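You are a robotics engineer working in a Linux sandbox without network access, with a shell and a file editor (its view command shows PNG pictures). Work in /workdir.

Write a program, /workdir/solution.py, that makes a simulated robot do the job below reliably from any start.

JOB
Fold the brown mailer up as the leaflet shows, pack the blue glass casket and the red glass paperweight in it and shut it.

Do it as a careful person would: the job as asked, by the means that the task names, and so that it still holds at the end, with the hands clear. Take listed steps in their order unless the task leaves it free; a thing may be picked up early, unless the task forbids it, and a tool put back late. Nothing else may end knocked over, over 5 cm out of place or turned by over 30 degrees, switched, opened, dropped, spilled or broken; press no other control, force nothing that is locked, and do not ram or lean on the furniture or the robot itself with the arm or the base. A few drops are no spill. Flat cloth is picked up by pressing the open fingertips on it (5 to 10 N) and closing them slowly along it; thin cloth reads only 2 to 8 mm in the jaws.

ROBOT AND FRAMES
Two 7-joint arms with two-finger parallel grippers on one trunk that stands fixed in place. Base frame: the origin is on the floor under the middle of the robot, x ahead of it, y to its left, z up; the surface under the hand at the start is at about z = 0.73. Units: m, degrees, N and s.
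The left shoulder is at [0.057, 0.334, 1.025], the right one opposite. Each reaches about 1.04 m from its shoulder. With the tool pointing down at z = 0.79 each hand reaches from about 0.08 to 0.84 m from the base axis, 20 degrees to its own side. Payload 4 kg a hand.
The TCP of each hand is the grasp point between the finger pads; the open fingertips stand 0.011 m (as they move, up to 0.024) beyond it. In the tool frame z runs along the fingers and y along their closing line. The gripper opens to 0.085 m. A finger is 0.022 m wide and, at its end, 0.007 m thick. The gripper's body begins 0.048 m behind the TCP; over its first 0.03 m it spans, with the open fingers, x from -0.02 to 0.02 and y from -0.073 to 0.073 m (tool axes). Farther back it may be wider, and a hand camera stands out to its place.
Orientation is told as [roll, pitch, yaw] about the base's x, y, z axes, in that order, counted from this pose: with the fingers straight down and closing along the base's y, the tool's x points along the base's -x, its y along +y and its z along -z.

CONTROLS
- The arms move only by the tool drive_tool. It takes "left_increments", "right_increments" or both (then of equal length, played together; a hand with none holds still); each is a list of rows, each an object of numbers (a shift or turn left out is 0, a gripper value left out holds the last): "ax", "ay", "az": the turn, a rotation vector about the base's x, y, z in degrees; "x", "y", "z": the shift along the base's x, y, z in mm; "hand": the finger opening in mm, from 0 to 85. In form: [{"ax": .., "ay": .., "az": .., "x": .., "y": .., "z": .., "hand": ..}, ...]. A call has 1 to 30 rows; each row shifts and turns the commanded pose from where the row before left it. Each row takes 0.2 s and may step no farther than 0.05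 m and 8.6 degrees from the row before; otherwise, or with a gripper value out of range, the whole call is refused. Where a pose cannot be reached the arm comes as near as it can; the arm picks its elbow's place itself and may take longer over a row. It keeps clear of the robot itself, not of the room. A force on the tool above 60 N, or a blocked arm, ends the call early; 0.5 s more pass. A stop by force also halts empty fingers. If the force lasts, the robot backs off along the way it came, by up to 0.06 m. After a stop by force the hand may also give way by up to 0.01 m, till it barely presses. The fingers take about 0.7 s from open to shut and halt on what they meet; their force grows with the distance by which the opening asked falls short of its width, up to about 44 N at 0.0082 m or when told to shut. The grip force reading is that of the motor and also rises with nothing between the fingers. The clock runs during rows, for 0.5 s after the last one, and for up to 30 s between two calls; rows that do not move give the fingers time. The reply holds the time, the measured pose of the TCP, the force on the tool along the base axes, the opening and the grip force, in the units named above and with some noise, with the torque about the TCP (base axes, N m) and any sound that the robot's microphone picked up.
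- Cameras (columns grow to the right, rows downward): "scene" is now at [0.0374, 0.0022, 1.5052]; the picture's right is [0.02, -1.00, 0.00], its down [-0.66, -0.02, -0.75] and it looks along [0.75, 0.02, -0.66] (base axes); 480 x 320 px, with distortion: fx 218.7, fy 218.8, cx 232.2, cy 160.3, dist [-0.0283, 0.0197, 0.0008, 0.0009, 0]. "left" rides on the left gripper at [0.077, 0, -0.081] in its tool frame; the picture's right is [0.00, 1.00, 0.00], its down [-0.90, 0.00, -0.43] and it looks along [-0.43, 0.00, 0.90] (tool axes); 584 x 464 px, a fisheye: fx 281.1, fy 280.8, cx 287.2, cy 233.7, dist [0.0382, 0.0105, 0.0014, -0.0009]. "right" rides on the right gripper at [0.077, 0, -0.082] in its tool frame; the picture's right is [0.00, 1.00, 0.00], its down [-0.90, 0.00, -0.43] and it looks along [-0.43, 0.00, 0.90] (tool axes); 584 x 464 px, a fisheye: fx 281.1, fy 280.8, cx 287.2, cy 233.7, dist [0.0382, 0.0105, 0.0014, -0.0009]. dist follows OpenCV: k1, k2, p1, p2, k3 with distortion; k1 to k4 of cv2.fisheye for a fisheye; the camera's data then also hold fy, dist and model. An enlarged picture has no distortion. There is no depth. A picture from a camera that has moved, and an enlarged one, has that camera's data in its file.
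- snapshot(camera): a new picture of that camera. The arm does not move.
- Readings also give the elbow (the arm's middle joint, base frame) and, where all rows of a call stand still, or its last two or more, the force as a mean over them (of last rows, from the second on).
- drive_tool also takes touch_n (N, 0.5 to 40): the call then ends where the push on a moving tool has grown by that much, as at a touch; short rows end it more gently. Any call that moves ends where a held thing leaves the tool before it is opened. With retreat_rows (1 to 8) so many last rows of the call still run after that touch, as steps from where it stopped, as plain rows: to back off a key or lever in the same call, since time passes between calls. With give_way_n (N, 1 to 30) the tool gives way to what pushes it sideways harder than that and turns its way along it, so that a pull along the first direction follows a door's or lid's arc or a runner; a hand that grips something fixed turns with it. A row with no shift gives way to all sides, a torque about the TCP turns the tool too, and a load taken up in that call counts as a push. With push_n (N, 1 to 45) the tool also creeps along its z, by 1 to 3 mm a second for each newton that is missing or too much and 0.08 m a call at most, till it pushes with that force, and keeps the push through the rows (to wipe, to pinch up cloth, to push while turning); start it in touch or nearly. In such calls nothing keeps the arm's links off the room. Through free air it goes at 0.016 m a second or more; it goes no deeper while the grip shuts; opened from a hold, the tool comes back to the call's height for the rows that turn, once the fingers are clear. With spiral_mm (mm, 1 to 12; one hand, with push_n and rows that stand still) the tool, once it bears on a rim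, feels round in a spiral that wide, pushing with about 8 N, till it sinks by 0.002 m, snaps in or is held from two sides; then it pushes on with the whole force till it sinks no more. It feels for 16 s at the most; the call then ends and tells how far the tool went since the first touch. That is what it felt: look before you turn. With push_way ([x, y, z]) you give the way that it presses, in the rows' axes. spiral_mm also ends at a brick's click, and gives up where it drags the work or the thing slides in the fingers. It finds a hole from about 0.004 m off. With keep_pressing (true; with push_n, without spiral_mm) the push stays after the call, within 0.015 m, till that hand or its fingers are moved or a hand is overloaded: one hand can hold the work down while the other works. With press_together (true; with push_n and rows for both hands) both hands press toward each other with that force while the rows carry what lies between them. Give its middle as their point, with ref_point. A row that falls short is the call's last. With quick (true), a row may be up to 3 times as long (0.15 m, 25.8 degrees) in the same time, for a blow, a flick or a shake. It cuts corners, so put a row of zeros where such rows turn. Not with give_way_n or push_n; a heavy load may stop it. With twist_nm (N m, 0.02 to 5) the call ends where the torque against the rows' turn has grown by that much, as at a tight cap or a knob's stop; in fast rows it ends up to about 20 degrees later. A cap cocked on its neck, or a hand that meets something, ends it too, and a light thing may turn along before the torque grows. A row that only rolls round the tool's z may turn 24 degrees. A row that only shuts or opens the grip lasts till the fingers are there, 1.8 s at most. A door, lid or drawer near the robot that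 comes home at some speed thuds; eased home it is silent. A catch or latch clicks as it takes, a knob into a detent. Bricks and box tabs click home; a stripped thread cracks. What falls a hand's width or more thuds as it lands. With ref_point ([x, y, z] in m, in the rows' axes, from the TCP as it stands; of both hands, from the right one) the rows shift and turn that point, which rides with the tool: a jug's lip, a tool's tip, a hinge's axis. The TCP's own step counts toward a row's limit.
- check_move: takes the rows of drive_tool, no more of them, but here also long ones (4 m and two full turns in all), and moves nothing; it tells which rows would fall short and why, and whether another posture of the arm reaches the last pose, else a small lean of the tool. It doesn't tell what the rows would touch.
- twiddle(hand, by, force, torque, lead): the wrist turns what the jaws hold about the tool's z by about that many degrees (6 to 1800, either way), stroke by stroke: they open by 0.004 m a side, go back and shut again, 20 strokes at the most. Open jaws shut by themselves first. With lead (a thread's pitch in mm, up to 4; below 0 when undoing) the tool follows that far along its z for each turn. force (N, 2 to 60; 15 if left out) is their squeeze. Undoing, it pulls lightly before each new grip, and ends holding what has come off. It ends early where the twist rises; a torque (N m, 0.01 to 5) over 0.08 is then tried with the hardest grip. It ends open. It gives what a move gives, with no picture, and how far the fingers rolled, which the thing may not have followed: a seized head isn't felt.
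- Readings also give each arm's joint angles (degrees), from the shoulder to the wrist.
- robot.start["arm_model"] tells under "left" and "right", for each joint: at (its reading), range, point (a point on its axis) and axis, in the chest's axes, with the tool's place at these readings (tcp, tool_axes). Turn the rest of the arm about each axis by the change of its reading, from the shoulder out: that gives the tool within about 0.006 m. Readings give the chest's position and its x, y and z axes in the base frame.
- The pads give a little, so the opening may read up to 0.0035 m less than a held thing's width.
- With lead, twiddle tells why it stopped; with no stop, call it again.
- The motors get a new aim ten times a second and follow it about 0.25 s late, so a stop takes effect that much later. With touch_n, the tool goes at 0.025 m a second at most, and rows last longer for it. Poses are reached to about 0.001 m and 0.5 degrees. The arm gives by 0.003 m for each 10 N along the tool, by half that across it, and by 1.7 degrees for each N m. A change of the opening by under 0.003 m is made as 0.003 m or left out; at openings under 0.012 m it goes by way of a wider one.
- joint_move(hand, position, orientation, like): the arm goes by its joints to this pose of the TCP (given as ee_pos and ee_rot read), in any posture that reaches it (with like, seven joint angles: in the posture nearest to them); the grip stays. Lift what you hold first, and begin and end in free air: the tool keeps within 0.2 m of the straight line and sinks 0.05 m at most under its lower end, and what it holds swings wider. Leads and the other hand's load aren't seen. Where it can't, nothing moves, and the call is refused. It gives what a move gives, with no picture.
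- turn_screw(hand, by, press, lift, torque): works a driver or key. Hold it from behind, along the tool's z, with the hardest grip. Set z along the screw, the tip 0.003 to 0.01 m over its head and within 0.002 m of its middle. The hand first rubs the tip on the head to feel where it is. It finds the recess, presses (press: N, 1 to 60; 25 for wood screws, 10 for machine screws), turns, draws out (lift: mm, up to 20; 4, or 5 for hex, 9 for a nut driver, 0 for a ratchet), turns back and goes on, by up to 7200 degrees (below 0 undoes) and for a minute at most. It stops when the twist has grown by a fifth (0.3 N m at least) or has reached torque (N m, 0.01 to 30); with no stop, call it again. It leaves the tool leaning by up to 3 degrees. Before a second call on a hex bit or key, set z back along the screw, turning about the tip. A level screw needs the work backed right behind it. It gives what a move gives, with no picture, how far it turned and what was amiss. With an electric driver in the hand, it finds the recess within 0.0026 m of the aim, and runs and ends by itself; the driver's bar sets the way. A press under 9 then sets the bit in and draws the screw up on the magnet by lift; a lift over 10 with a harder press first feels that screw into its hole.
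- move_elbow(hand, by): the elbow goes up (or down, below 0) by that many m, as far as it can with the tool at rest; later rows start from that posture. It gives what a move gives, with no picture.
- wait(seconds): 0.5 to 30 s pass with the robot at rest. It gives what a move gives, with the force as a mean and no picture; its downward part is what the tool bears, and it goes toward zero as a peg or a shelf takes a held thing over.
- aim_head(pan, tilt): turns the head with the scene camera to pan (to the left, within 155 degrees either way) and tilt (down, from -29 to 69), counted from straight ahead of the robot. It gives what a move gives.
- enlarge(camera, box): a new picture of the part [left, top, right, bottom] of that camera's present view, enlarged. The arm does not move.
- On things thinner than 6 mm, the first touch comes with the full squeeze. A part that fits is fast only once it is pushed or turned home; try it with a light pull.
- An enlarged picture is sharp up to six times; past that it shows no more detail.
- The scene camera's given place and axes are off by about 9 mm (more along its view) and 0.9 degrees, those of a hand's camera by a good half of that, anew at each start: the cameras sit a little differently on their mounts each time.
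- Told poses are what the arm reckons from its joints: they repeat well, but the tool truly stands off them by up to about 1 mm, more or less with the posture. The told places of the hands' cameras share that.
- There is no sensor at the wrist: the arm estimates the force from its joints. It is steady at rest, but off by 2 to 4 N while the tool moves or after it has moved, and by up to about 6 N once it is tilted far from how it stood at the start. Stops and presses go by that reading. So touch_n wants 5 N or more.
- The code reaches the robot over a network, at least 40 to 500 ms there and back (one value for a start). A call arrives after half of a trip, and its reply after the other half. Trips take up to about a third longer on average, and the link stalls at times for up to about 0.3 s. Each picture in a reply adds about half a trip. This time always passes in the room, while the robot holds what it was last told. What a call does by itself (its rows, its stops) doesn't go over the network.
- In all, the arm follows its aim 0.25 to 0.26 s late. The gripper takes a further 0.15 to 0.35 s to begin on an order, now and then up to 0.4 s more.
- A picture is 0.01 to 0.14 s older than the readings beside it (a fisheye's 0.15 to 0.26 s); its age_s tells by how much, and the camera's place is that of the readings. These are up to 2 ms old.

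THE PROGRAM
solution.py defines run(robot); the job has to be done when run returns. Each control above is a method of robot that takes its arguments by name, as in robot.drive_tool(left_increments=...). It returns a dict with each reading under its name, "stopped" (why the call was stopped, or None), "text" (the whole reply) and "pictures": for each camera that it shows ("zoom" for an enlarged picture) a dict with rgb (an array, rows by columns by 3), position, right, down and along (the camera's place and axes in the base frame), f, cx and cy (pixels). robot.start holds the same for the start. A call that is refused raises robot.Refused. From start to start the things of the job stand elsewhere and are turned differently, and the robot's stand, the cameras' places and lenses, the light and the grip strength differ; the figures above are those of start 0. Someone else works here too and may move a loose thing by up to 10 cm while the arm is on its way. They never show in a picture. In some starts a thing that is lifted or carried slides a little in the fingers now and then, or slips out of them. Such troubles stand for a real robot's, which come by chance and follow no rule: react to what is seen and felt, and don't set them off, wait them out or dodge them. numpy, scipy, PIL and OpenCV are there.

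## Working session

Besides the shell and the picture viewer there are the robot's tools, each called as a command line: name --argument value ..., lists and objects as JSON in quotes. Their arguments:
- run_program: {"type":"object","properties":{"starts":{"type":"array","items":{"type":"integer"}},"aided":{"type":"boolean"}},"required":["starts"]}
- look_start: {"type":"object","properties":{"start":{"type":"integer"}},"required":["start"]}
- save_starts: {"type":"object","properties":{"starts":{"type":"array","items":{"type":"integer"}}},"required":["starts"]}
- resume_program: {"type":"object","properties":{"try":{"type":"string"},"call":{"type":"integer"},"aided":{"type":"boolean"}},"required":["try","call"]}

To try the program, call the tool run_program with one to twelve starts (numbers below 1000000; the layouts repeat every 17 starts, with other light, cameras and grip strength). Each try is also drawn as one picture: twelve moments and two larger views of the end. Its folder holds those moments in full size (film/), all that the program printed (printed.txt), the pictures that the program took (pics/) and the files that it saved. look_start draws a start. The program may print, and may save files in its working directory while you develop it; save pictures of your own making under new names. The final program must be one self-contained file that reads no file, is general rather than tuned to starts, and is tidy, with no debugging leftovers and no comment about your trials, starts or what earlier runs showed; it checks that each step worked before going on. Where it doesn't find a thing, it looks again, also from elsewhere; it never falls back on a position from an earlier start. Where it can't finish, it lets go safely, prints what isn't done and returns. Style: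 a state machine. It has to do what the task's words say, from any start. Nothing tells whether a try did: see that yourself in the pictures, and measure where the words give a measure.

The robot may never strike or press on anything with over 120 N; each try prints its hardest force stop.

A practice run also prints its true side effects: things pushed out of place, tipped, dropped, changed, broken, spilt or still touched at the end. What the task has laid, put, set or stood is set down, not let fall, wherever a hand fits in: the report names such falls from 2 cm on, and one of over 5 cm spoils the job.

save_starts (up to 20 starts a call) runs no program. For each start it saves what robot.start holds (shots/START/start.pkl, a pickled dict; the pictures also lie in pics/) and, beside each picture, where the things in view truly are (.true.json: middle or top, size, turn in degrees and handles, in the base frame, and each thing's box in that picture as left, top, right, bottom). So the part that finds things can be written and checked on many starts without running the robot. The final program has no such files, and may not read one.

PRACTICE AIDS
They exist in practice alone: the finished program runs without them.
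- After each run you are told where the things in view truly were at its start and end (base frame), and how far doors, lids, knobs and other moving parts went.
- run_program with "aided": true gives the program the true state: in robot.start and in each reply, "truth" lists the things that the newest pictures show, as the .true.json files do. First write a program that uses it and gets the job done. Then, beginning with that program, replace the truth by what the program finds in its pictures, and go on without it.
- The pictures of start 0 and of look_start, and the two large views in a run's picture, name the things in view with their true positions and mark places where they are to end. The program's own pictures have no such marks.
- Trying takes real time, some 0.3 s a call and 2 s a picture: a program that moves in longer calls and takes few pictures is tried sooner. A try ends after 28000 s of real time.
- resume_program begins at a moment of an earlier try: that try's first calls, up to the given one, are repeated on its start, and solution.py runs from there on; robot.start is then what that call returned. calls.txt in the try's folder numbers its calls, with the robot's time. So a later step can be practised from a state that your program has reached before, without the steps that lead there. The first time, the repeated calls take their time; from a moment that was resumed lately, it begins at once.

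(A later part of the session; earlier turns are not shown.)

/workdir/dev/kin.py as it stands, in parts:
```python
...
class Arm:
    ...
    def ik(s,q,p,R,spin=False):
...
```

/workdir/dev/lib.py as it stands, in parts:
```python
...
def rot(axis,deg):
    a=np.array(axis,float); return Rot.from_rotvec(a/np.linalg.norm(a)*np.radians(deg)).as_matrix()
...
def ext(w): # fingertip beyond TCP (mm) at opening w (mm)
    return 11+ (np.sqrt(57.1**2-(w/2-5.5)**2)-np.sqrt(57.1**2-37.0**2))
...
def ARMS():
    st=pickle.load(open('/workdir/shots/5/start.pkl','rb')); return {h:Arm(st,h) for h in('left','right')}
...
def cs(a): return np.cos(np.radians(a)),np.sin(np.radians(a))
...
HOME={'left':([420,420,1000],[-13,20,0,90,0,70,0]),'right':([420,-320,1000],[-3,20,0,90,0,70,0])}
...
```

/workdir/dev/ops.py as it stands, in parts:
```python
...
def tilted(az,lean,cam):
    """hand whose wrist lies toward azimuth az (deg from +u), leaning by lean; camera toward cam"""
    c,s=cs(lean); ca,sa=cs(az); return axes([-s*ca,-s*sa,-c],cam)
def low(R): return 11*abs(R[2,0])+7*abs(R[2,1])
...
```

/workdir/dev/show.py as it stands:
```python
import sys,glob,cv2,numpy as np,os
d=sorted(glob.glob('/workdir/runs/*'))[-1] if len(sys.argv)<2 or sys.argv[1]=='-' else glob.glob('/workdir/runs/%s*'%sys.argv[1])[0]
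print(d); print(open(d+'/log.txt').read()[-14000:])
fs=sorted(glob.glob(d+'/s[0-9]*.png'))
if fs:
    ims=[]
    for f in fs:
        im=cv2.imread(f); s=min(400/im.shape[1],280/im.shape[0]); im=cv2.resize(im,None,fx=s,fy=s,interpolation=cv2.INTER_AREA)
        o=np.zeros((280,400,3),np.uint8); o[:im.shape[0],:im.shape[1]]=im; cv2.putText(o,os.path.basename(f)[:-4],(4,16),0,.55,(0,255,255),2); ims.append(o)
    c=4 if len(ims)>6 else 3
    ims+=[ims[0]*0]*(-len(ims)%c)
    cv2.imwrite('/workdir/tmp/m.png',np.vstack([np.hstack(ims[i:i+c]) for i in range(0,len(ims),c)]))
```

View /workdir/start0/pics/000_scene.png

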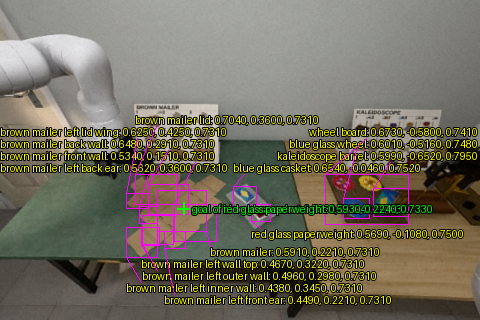

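View /workdir/runs/026_start5/film.png

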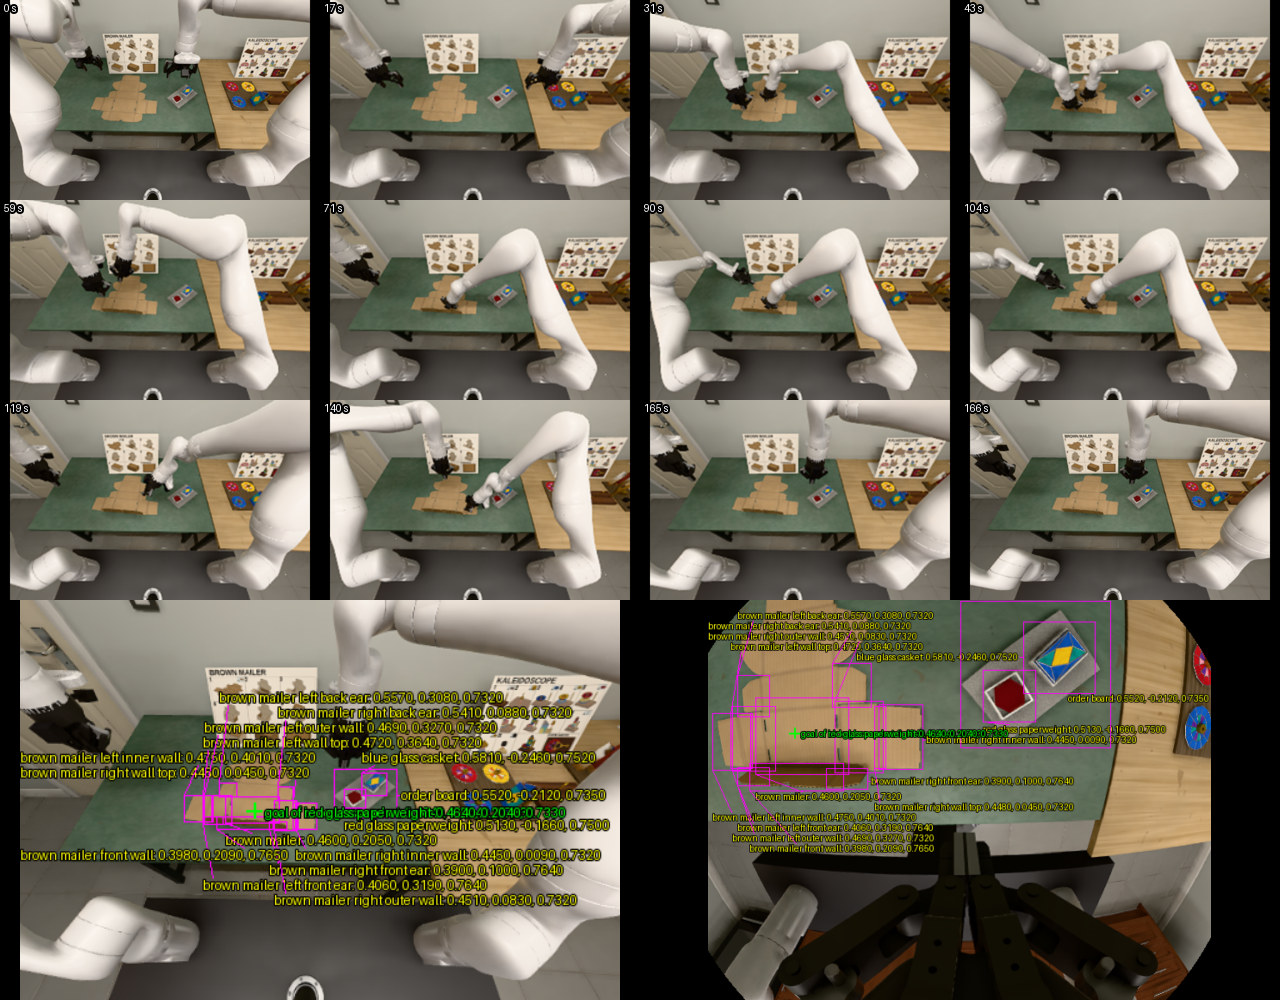

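```bash
cd /workdir; python3 dev/show.py 026 | sed 's/| r F[^]]*]//' | cut -c1-200; ls runs/003_start5; ls tmp; python3 -c "
import json
for t in json.load(open('shots/5/pics/000_scene.true.json'))['things']: print(t)
"
```

```text
/workdir/runs/026_start5
home       t=9 | l tip[-204.   -55.7  258.7] F[-1.8  1.   0.8]        M[0. 0. 1.] -93 0
    [-21.2, 11.9, -8.4, 102.3, 1.8, 66.0, 12.4]
home       t=17 | r tip[534.1 -16.8 259.2] F[-0.6 -1.1  2.1]        M[0. 0. 1.] -93 0
    [-1.9, 10.4, -4.1, 103.9, 0.9, 65.9, -2.4]
hold       t=26 | r tip[ 2.3 34.1  2.9] F[ 6.8 -6.5 24.3]        M[-2.1  1.9  1. ] -93 0
brace      t=27 | r tip[ 2.2 34.1  3. ] F[-2.3  3.9 23.8]        M[-2.1  1.9  1. ] -93 0
down       t=32 | l tip[ -28.6 -145.3    1.4] F[-1.6 -0.7  4. ]         M[0. 0. 1.] -93 0
pry        t=36 | l tip[ -29.1 -122.6   40.3] F[ -0.7 -10.6   2. ] ERR[-1.1 -6.5 -0.2]        fw=34 M[-0.1  1.   1. ] -94 0
again      t=38 | l tip[ -27.9 -143.5   -0.1] F[-1.2  0.4  2. ]        fw=11 M[-0.1  1.   1. ] -94 0
45         t=40 | l tip[ -28.6 -115.1   36.2] F[-0.9 -5.   0.2]        fw=46 M[-0.1  1.   1. ] -94 0
90         t=43 | l tip[-28.3 -69.5  51.8] F[-0.7 -3.7  1.1]        fw=89 M[-0.1  1.   1. ] -94 0
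over       t=45 | l tip[-27.9 -30.1  36.9] F[-0.5 -6.4  5.9]        fw=137 lfe=-3 rfe=-3 M[-0.1  1.   1. ] -94 0
dwell      t=53        fw=138 lfe=-6 rfe=-6 M[-0.1  1.   1. ] -94 0
off        t=56 | l tip[ -27.7 -103.    90. ] F[-0.8  1.7 -2. ]        fw=81 lfe=-1 rfe=-1 M[-0.1  1.   1. ] -94 0
hold       t=69 | r tip[14.4 -7.9  2.7] F[ 6.9 -5.9 25.4]       fw=81 lfe=-1 rfe=-1 M[-2.1  1.9  1. ] -94 0
brace      t=71 | r tip[14.5 -7.9  2.8] F[-5.4 -0.4 25.4]       fw=81 lfe=-1 rfe=-1 M[-2.1  1.9  1. ] -94 0
down       t=78 | l tip[-155.6  188.6    1.4] F[-2.6 -0.1  2.2]        fw=81 lfe=-1 rfe=-1 M[0. 0. 1.] -94 0
pry        t=82 | l tip[-141.2  159.6   78.3] F[ 0.1  0.1 -0.8]        fw=81 lfe=-1 rfe=-1 row=1 M[ 1.1 -0.9  1. ] -94 0
dwell      t=85        fw=81 lfe=-1 rfe=-1 row=1 M[ 1.1 -0.9  1. ] -94 0
off        t=87 | l tip[-170.4  182.8   33.8] F[-0.6  0.6  1.1]        fw=81 lfe=-1 rfe=-1 row=1 M[ 1.1 -0.9  1. ] -94 0
under      t=90 | l tip[-119.5  187.8   11. ] F[-2.1 -1.4  3.2]        fw=81 lfe=-1 rfe=-1 row=0 M[ 1.1 -0.9  1. ] -95 0
to35       t=92 | l tip[-119.7  170.6   55.1] F[-0.6 -0.5 -1.1]        fw=81 lfe=-1 rfe=-1 row=0 M[ 1.1 -0.9  1. ] -95 0
to55       t=94 | l tip[-119.5  139.7   91. ] F[-0.7 -1.7 -0.8]        fw=81 lfe=-1 rfe=-1 row=0 M[ 1.1 -0.9  1. ] -95 0
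to75       t=96 | l tip[-119.4   98.2  114.3] F[-1.  -1.  -1.1]        fw=81 lfe=-1 rfe=-1 row=0 M[ 1.1 -0.9  1. ] -95 0
to95       t=98 | l tip[-119.1   52.1  121.4] F[-2.4 -0.1  0.6]        fw=81 lfe=-1 rfe=-1 row=0 M[ 1.1 -0.9  1. ] -95 0
dwell      t=104        fw=81 lfe=-1 rfe=-1 row=0 M[ 2.1 -0.9  1. ] -95 0
off        t=107 | l tip[-169.4  164.4   64.3] F[-0.8 -2.4  0.8]        fw=81 lfe=-1 rfe=-1 row=0 M[ 2.1 -0.9  1. ] -95 0
hold       t=123 | r tip[142.5 -21.2   7.3] F[ 4.4 -4.2 25.2]       fw=81 lfe=-1 rfe=-1 rwt=2 M[-1.1  0.9  2. ] -94 0
brace      t=125 | r tip[142.5 -21.2   7.4] F[-2.2 -2.2 24. ]       fw=81 lfe=-1 rfe=-1 rwt=2 M[-1.1  0.9  2. ] -94 0
down       t=134 | l tip[ 31.  228.5 151.1] F[-1.1  0.6  1.2]        fw=81 rfe=-1 rwt=2 M[0. 0. 2.] -94 0
to70       t=137 | l tip[ 31.  148.3 199.3] F[-0.8  1.1  0.6]        fw=80 rfe=-1 rwt=2 M[0. 0. 2.] -94 0
to90       t=140 | l tip[ 32.   67.2 211.8] F[-1.2  0.4  1. ]        fw=80 lfe=-1 rfe=-1 rwt=2 M[0. 0. 2.] -94 0
to105      t=142 | l tip[ 31.4  18.  183. ] F[-1.1  0.6  0.6]        fw=80 lfe=-1 rfe=-1 rwt=2 M[0. 0. 2.] -94 0
to120      t=144 | l tip[ 32.    2.3 112.6] F[-0.5  0.7  3.3]        fw=80 lfe=-1 rfe=-1 rwt=2 M[0. 0. 2.] -94 0
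to139      t=145 | l tip[ 31.6 -15.5  72.7] F[-1.4  0.7  2.7]        fw=80 lfe=-1 rfe=-1 rwt=2 M[0. 0. 2.] -94 0
dwell      t=153        fw=80 lfe=-1 rfe=-1 rwt=2 M[0. 0. 2.] -94 0
off        t=158 | l tip[ 31.8 165.1 299.2] F[-2.3 -0.3 -0.3]        fw=80 lfe=-1 rfe=-1 rwt=2 M[0. 0. 2.] -94 0
       fw=80 lfe=-1 rfe=-1 rwt=1 M[ 3.1 -0.8  2. ] -94 0

calls.txt
film
film.png
leaf_left.pkl
leaf_left.png
pics
printed.txt
solution.py
t0.pkl
t0.png
t1.pkl
t1.png
t2.pkl
t2.png
t3.pkl
t3.png
t4.pkl
t4.png
t5.pkl
t5.png
t6.pkl
t6.png
t7.pkl
t7.png
t8.pkl
t8.png
top.pkl
top.png
z0.pkl
z0.png
z1.pkl
z1.png
z2.pkl
z2.png
z3.pkl
z3.png
z4.pkl
z4.png
z5.pkl
z5.png
z6.pkl
z6.png
z7.pkl
z7.png
z8.pkl
z8.png
g.png
g.py
gall.png
gtip.png
m.png
ortho.png
ortho.py
ortho_raw.png
ov_left.png
ov_right.png
ov_scene.png
overview.py
t.png
z.png
{'name': 'brown mailer', 'centre': [0.465, 0.213, 0.731], 'size': [0.176, 0.113, 0.003], 'yaw': -93.0, 'tilt': 0, 'foot_top_z': [0.73, 0.733], 'box': [161, 156, 205, 181]}
{'name': 'blue glass casket', 'centre': [0.581, -0.246, 0.752], 'size': [0.054, 0.086, 0.024], 'yaw': -134.0, 'tilt': 0, 'foot_top_z': [0.74, 0.764], 'box': [273, 138, 293, 156]}
{'name': 'brown mailer inside', 'top': [0.469, 0.213, 0.733], 'size': [0.132, 0.086], 'yaw': -93.0}
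{'name': 'red glass paperweight', 'centre': [0.513, -0.166, 0.75], 'size': [0.06, 0.053, 0.021], 'yaw': 124.0, 'tilt': 0, 'foot_top_z': [0.74, 0.761], 'box': [259, 151, 276, 166]}
{'name': 'brown mailer left back ear', 'centre': [0.561, 0.318, 0.731], 'handles': [[0.558, 0.337, 0.731]], 'moves': 'turns', 'axis': [1.0, -0.06, 0.0], 'pivot': [0.561, 0.292, 0.731], 'now': 0.0, 'shut_open': [90.0, 0.0], 'box': [157, 146, 171, 156]}
{'name': 'brown mailer left wall top', 'centre': [0.475, 0.373, 0.731], 'moves': 'turns', 'axis': [1.0, -0.06, 0.0], 'pivot': [0.475, 0.369, 0.731], 'now': 0.0, 'shut_open': [90.0, 0.0], 'box': [144, 156, 153, 177]}
{'name': 'brown mailer left lid wing', 'centre': [0.65, 0.304, 0.731], 'handles': [[0.663, 0.33, 0.731]], 'moves': 'turns', 'axis': [1.0, -0.06, 0.0], 'pivot': [0.647, 0.279, 0.731], 'now': 0.0, 'shut_open': [90.0, 0.0], 'box': [164, 129, 178, 145]}
{'name': 'brown mailer left inner wall', 'centre': [0.477, 0.409, 0.731], 'handles': [[0.479, 0.435, 0.731]], 'moves': 'turns', 'axis': [1.0, -0.06, 0.0], 'pivot': [0.475, 0.376, 0.731], 'now': 0.0, 'shut_open': [90.0, 0.0], 'box': [130, 155, 151, 177]}
{'name': 'brown mailer left outer wall', 'centre': [0.473, 0.335, 0.731], 'moves': 'turns', 'axis': [1.0, -0.06, 0.0], 'pivot': [0.471, 0.301, 0.731], 'now': -0.0, 'shut_open': [90.0, 0.0], 'box': [145, 155, 167, 178]}
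{'name': 'brown mailer back wall', 'centre': [0.556, 0.208, 0.731], 'moves': 'turns', 'axis': [-0.06, -1.0, 0.0], 'pivot': [0.522, 0.21, 0.731], 'now': -0.0, 'shut_open': [90.0, 0.0], 'box': [168, 145, 206, 159]}
{'name': 'brown mailer lid', 'centre': [0.645, 0.202, 0.731], 'moves': 'turns', 'axis': [-0.06, -1.0, 0.0], 'pivot': [0.59, 0.206, 0.731], 'now': -0.0, 'shut_open': [90.0, 0.0], 'box': [173, 128, 207, 147]}
{'name': 'brown mailer left front ear', 'centre': [0.383, 0.328, 0.731], 'handles': [[0.388, 0.347, 0.731]], 'moves': 'turns', 'axis': [1.0, -0.06, 0.0], 'pivot': [0.379, 0.303, 0.731], 'now': -0.0, 'shut_open': [90.0, 0.0], 'box': [146, 178, 161, 192]}
{'name': 'brown mailer tuck flap', 'centre': [0.729, 0.197, 0.731], 'handles': [[0.752, 0.196, 0.731]], 'moves': 'turns', 'axis': [-0.06, -1.0, 0.0], 'pivot': [0.699, 0.199, 0.731], 'now': -0.0, 'shut_open': [90.0, 0.0], 'box': [179, 120, 207, 130]}
{'name': 'brown mailer right inner wall', 'centre': [0.454, 0.017, 0.731], 'handles': [[0.452, -0.009, 0.731]], 'moves': 'turns', 'axis': [-1.0, 0.06, 0.0], 'pivot': [0.456, 0.05, 0.731], 'now': 0.0, 'shut_open': [90.0, 0.0], 'box': [218, 160, 236, 182]}
{'name': 'order board', 'centre': [0.552, -0.212, 0.735], 'size': [0.12, 0.21, 0.01], 'yaw': -140.0, 'tilt': 0, 'foot_top_z': [0.73, 0.74], 'box': [251, 135, 301, 174]}
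{'name': 'brown mailer front wall', 'centre': [0.375, 0.218, 0.731], 'moves': 'turns', 'axis': [0.06, 1.0, 0.0], 'pivot': [0.409, 0.216, 0.731], 'now': 0.0, 'shut_open': [90.0, 0.0], 'box': [157, 178, 200, 196]}
```

View /workdir/tmp/ortho.png

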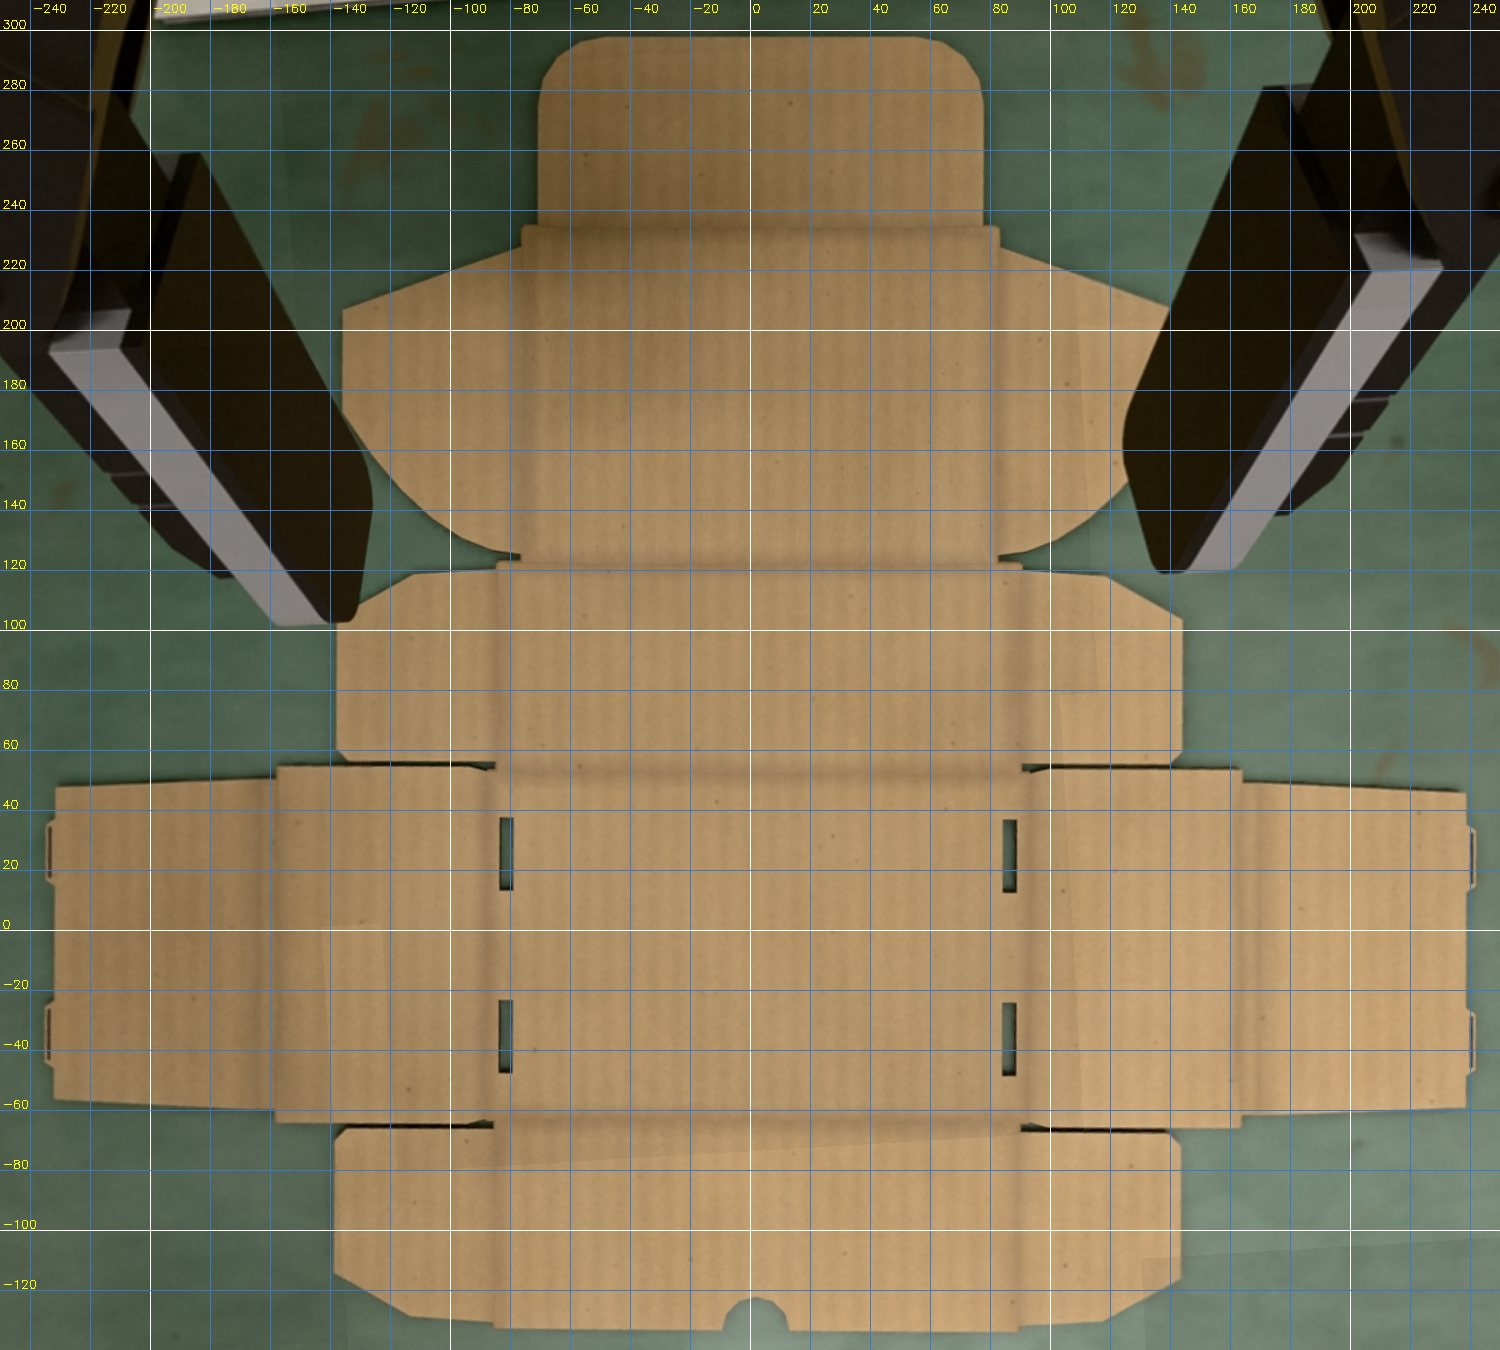

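View /workdir/runs/003_start5/leaf_left.png

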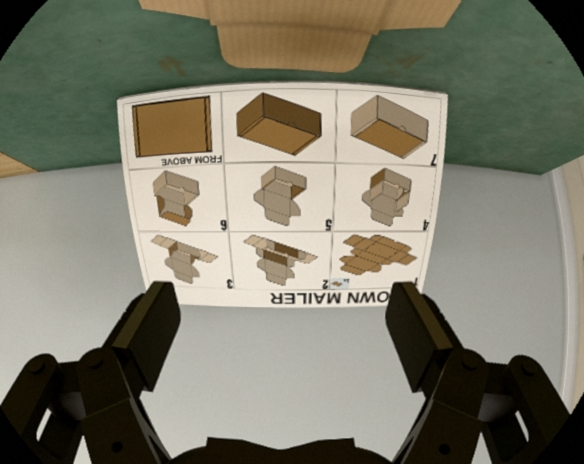

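```bash
cd /workdir/dev; cat > card.py <<'EOF'
def _mirror(pts): return [(-u,v) for u,v in pts[::-1]]
def _sym(half): return half+_mirror(half)
def _card():
    """panel name -> (parent, hinge point, direction away from the hinge, outline), flat, in the mailer frame"""
    P={'base':(None,None,None,_sym([(88.3,-56.5),(88.3,56.5)])),
       'front':('base',(0,-56.5),(0,-1),_sym([(3,-114),(9,-118),(11,-124.5),(85,-124.5),(85,-56.5)])),
       'back':('base',(0,56.5),(0,1),_sym([(85,56.5),(85,124.6)])),
       'lid':('back',(0,124.6),(0,1),_sym([(77,124.6),(77,234.4)])),
       'tuck':('lid',(0,234.4),(0,1),_sym([(72,234.4),(72,273),(69,284),(61,292),(50,295)]))}
    ear=[(85,58.8),(133,58.8),(137,63),(137,106),(113,120),(85,121.5)]
    for s,n in((1,'R'),(-1,'L')):
        m=lambda pts:[(s*u,v) for u,v in pts]
        P['bear'+n]=('back',(s*85,0),(s,0),m(ear))
        P['fear'+n]=('front',(s*85,0),(s,0),m([(u,-v) for u,v in ear]))
        P['wing'+n]=('lid',(s*77,0),(s,0),m([(77,127),(89,127.5),(100,131),(113,141),(125,155),(135,172),(135,207),(77,227)]))
        P['outer'+n]=('base',(s*88.3,0),(s,0),m([(88.3,-56.5),(96,-58),(156.3,-58),(156.3,58),(96,58),(88.3,56.5)]))
        P['top'+n]=('outer'+n,(s*156.3,0),(s,0),m([(156.3,-54),(163,-54),(163,54),(156.3,54)]))
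        P['inner'+n]=('top'+n,(s*163,0),(s,0),m([(163,-53.5),(229,-51),(229,-41),(231.5,-39),(231.5,-21),(229,-19),(229,19),(231.5,21),(231.5,39),(229,41),(229,51),(163,53.5)]))
    return P
CARD=_card()
def placed(ang):
    """panel name -> (rotation, shift) that takes the flat panel to its place at these fold angles"""
    T={'base':(np.eye(3),np.zeros(3))}
    for n,(par,o,d,_) in CARD.items():
        if par:
            Q=rot([d[1],-d[0],0],ang.get(n,0)); o=np.r_[o,1.5]; A,t=T[par]; T[n]=(A@Q,A@(o-Q@o)+t)
    return T
EOF
cat > geo.py <<'EOF'
import os; os.makedirs('/tmp/mock',exist_ok=True); os.chdir('/tmp/mock')
for f in('kin','lib','card','ops'): exec(open('/workdir/dev/%s.py'%f).read())
from matplotlib.path import Path as _P
EOF
python3 -c "import matplotlib" 2>&1; cat > geo.py <<'EOF'
import os; os.makedirs('/tmp/mock',exist_ok=True); os.chdir('/tmp/mock')
for f in('kin','lib','card','ops'): exec(open('/workdir/dev/%s.py'%f).read())
def _fill(poly,h=4):
    p=np.array(poly,np.float32); g=np.mgrid[p[:,0].min():p[:,0].max():h,p[:,1].min():p[:,1].max():h].reshape(2,-1).T
    g=[q for q in g if cv2.pointPolygonTest(p,tuple(map(float,q)),False)>0]
    e=[a+(b-a)*t for a,b in zip(p,np.roll(p,-1,0)) for t in np.arange(0,1,2/np.linalg.norm(b-a))]
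    q=np.array(g+e); return np.c_[q,np.full(len(q),1.5)]
PTS={n:_fill(c[3]) for n,c in CARD.items()}
def _box(q,lo,hi):
    d=np.maximum(np.array(lo)-q,q-np.array(hi)); return np.linalg.norm(np.maximum(d,0),axis=1)+np.minimum(d.max(1),0)
def _prism(q,poly,hx):
    p=np.array(poly,float); P=np.c_[abs(q[:,1]),q[:,2]]; e=np.roll(p,-1,0)-p; d=P[:,None]-p
    t=np.clip((d*e).sum(2)/(e*e).sum(1),0,1); dist=np.linalg.norm(d-t[...,None]*e,axis=2).min(1)
    cr=e[:,0]*d[...,1]-e[:,1]*d[...,0]; ins=(cr>=0).all(1)|(cr<=0).all(1); s=np.where(ins,-dist,dist)
    D=np.c_[s,abs(q[:,0])-hx]; return np.linalg.norm(np.maximum(D,0),axis=1)+np.minimum(D.max(1),0)
def parts(q,w):
    """q: x,y and distance behind the tip"""
    e=ext(w); h=w/2; k=61+12*w/85
    cyl=lambda r,a,b:(lambda D:np.linalg.norm(np.maximum(D,0),axis=1)+np.minimum(D.max(1),0))(np.c_[np.hypot(q[:,0],q[:,1])-r,np.maximum(a-q[:,2],q[:,2]-b)])
    return {'fing':_prism(q,[(h,0),(h+7,0),(h+20,38),(h,38)],11),
     'link':_prism(q,[(h,38),(h+20,38),(h+31,51),(k,e+64),(k,e+85),(10,e+85),(10,e+50)],19),
     'body':cyl(40,e+48,340),'cam':_box(q,(30,-18,e+80),(95,18,e+115)),'vis':_box(q,(30,-45,e+140),(85,45,e+170)),'con':_box(q,(-55,-12,e+85),(0,12,e+125))}
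def clear(pose,ang,skip=(),n=3):
    tip,R,w=pose; T=placed(ang); out=[]
    for nm,P in PTS.items():
        if nm in skip: continue
        q=(P@T[nm][0].T+T[nm][1]-tip)@R*[1,1,-1]
        for k,d in parts(q,w).items(): out.append((round(float(d.min())-1.5),nm,k))
    return sorted(out)[:n]
_G=np.mgrid[-60:100:6,-80:81:6,0:340:6].reshape(3,-1).T.astype(float); _C={}
def cloud(pose):
    tip,R,w=pose
    if w not in _C: d=np.min(list(parts(_G,w).values()),0); _C[w]=_G[(d<=0.5)&(d>-6)]
    return (_C[w]*[1,1,-1])@R.T+tip
def hands(p1,p2):
    q=(cloud(p1)-p2[0])@p2[1]*[1,1,-1]; return round(float(np.min(list(parts(q,p2[2]).values()))))
def floor(p):
    c=cloud(p); far=np.linalg.norm(c-p[0],axis=1)>25; return round(c[far,2].min())
A=ARMS()
def reach(h,pose,O=(480,200),yaw=-90):
    M=rot([0,0,1],yaw); R=M@pose[1]; p=np.r_[O,730]+M@pose[0]-R[:,2]*ext(pose[2])
    q,ok=A[h].ik(HOME[h][1],p,R,spin=True); q[6]=(q[6]+180)%360-180
    return ok and abs(q[6])<170,q.round()
EOF
cat > t1.py <<'EOF'
exec(open('/workdir/dev/geo.py').read())
# holder under a back wall at 138 deg
res=[]
for u in(-20,20,50):
 for az in(-90,-70,-50,-30,-10):
  for L in(45,52,60):
   for cam in('top','s1','s2'):
    ca,sa=cs(az); R=tilted(az,L,{'top':[0,0,1],'s1':[-sa,ca,0],'s2':[sa,-ca,0]}[cam]); p=(np.array([u,-25,3+low(R)]),R,0)
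    c=clear(p,{'back':138},skip=('base','front','fearR','fearL','outerR','topR','innerR'),n=1)[0]
    if floor(p)>5: res.append((c,u,az,L,cam,floor(p),[reach('right',p,O)[0] for O in((420,200),(550,200))]))
for r in sorted(res,key=lambda r:-r[0][0])[:25]: print(r)
EOF
python3 t1.py
```

```text
Traceback (most recent call last):
  File "<string>", line 1, in <module>
    import matplotlib
ModuleNotFoundError: No module named 'matplotlib'
((-1, 'tuck', 'cam'), 50, -50, 60, 'top', 17, [np.True_, np.True_])
((-7, 'lid', 'link'), -20, -90, 52, 's1', 14, [np.True_, np.True_])
((-7, 'lid', 'link'), -20, -90, 52, 's2', 12, [np.True_, np.True_])
((-7, 'lid', 'link'), 20, -90, 52, 's1', 14, [np.True_, np.True_])
((-7, 'lid', 'link'), 20, -90, 52, 's2', 12, [np.True_, np.True_])
((-7, 'lid', 'link'), 50, -90, 52, 's1', 14, [np.True_, np.True_])
((-7, 'lid', 'link'), 50, -90, 52, 's2', 12, [np.True_, np.True_])
((-8, 'lid', 'cam'), 50, -50, 52, 'top', 22, [np.True_, np.True_])
((-10, 'lid', 'link'), 50, -70, 52, 's1', 14, [np.True_, np.True_])
((-10, 'lid', 'link'), 50, -70, 52, 's2', 12, [np.True_, np.True_])
((-11, 'lid', 'link'), -20, -70, 52, 's1', 14, [np.True_, np.True_])
((-11, 'lid', 'link'), -20, -70, 52, 's2', 12, [np.True_, np.True_])
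((-11, 'lid', 'link'), 20, -70, 52, 's1', 14, [np.True_, np.True_])
((-11, 'lid', 'link'), 20, -70, 52, 's2', 12, [np.True_, np.True_])
((-12, 'lid', 'cam'), -20, -70, 45, 'top', 24, [np.True_, np.True_])
((-12, 'lid', 'cam'), 20, -70, 45, 'top', 24, [np.True_, np.True_])
((-12, 'lid', 'cam'), 50, -70, 45, 'top', 24, [np.True_, np.True_])
((-12, 'wingR', 'body'), 50, -50, 45, 'top', 24, [np.True_, np.True_])
((-12, 'wingR', 'cam'), 50, -30, 60, 'top', 17, [np.True_, np.True_])
((-13, 'tuck', 'cam'), -20, -90, 45, 'top', 24, [np.True_, np.True_])
((-13, 'tuck', 'cam'), 20, -90, 45, 'top', 24, [np.True_, np.True_])
((-13, 'tuck', 'cam'), 50, -90, 45, 'top', 24, [np.True_, np.True_])
((-15, 'lid', 'link'), -20, -50, 52, 's1', 14, [np.True_, np.True_])
((-15, 'lid', 'link'), -20, -50, 52, 's2', 12, [np.True_, np.True_])
((-15, 'lid', 'body'), 20, -50, 45, 'top', 24, [np.True_, np.True_])
```

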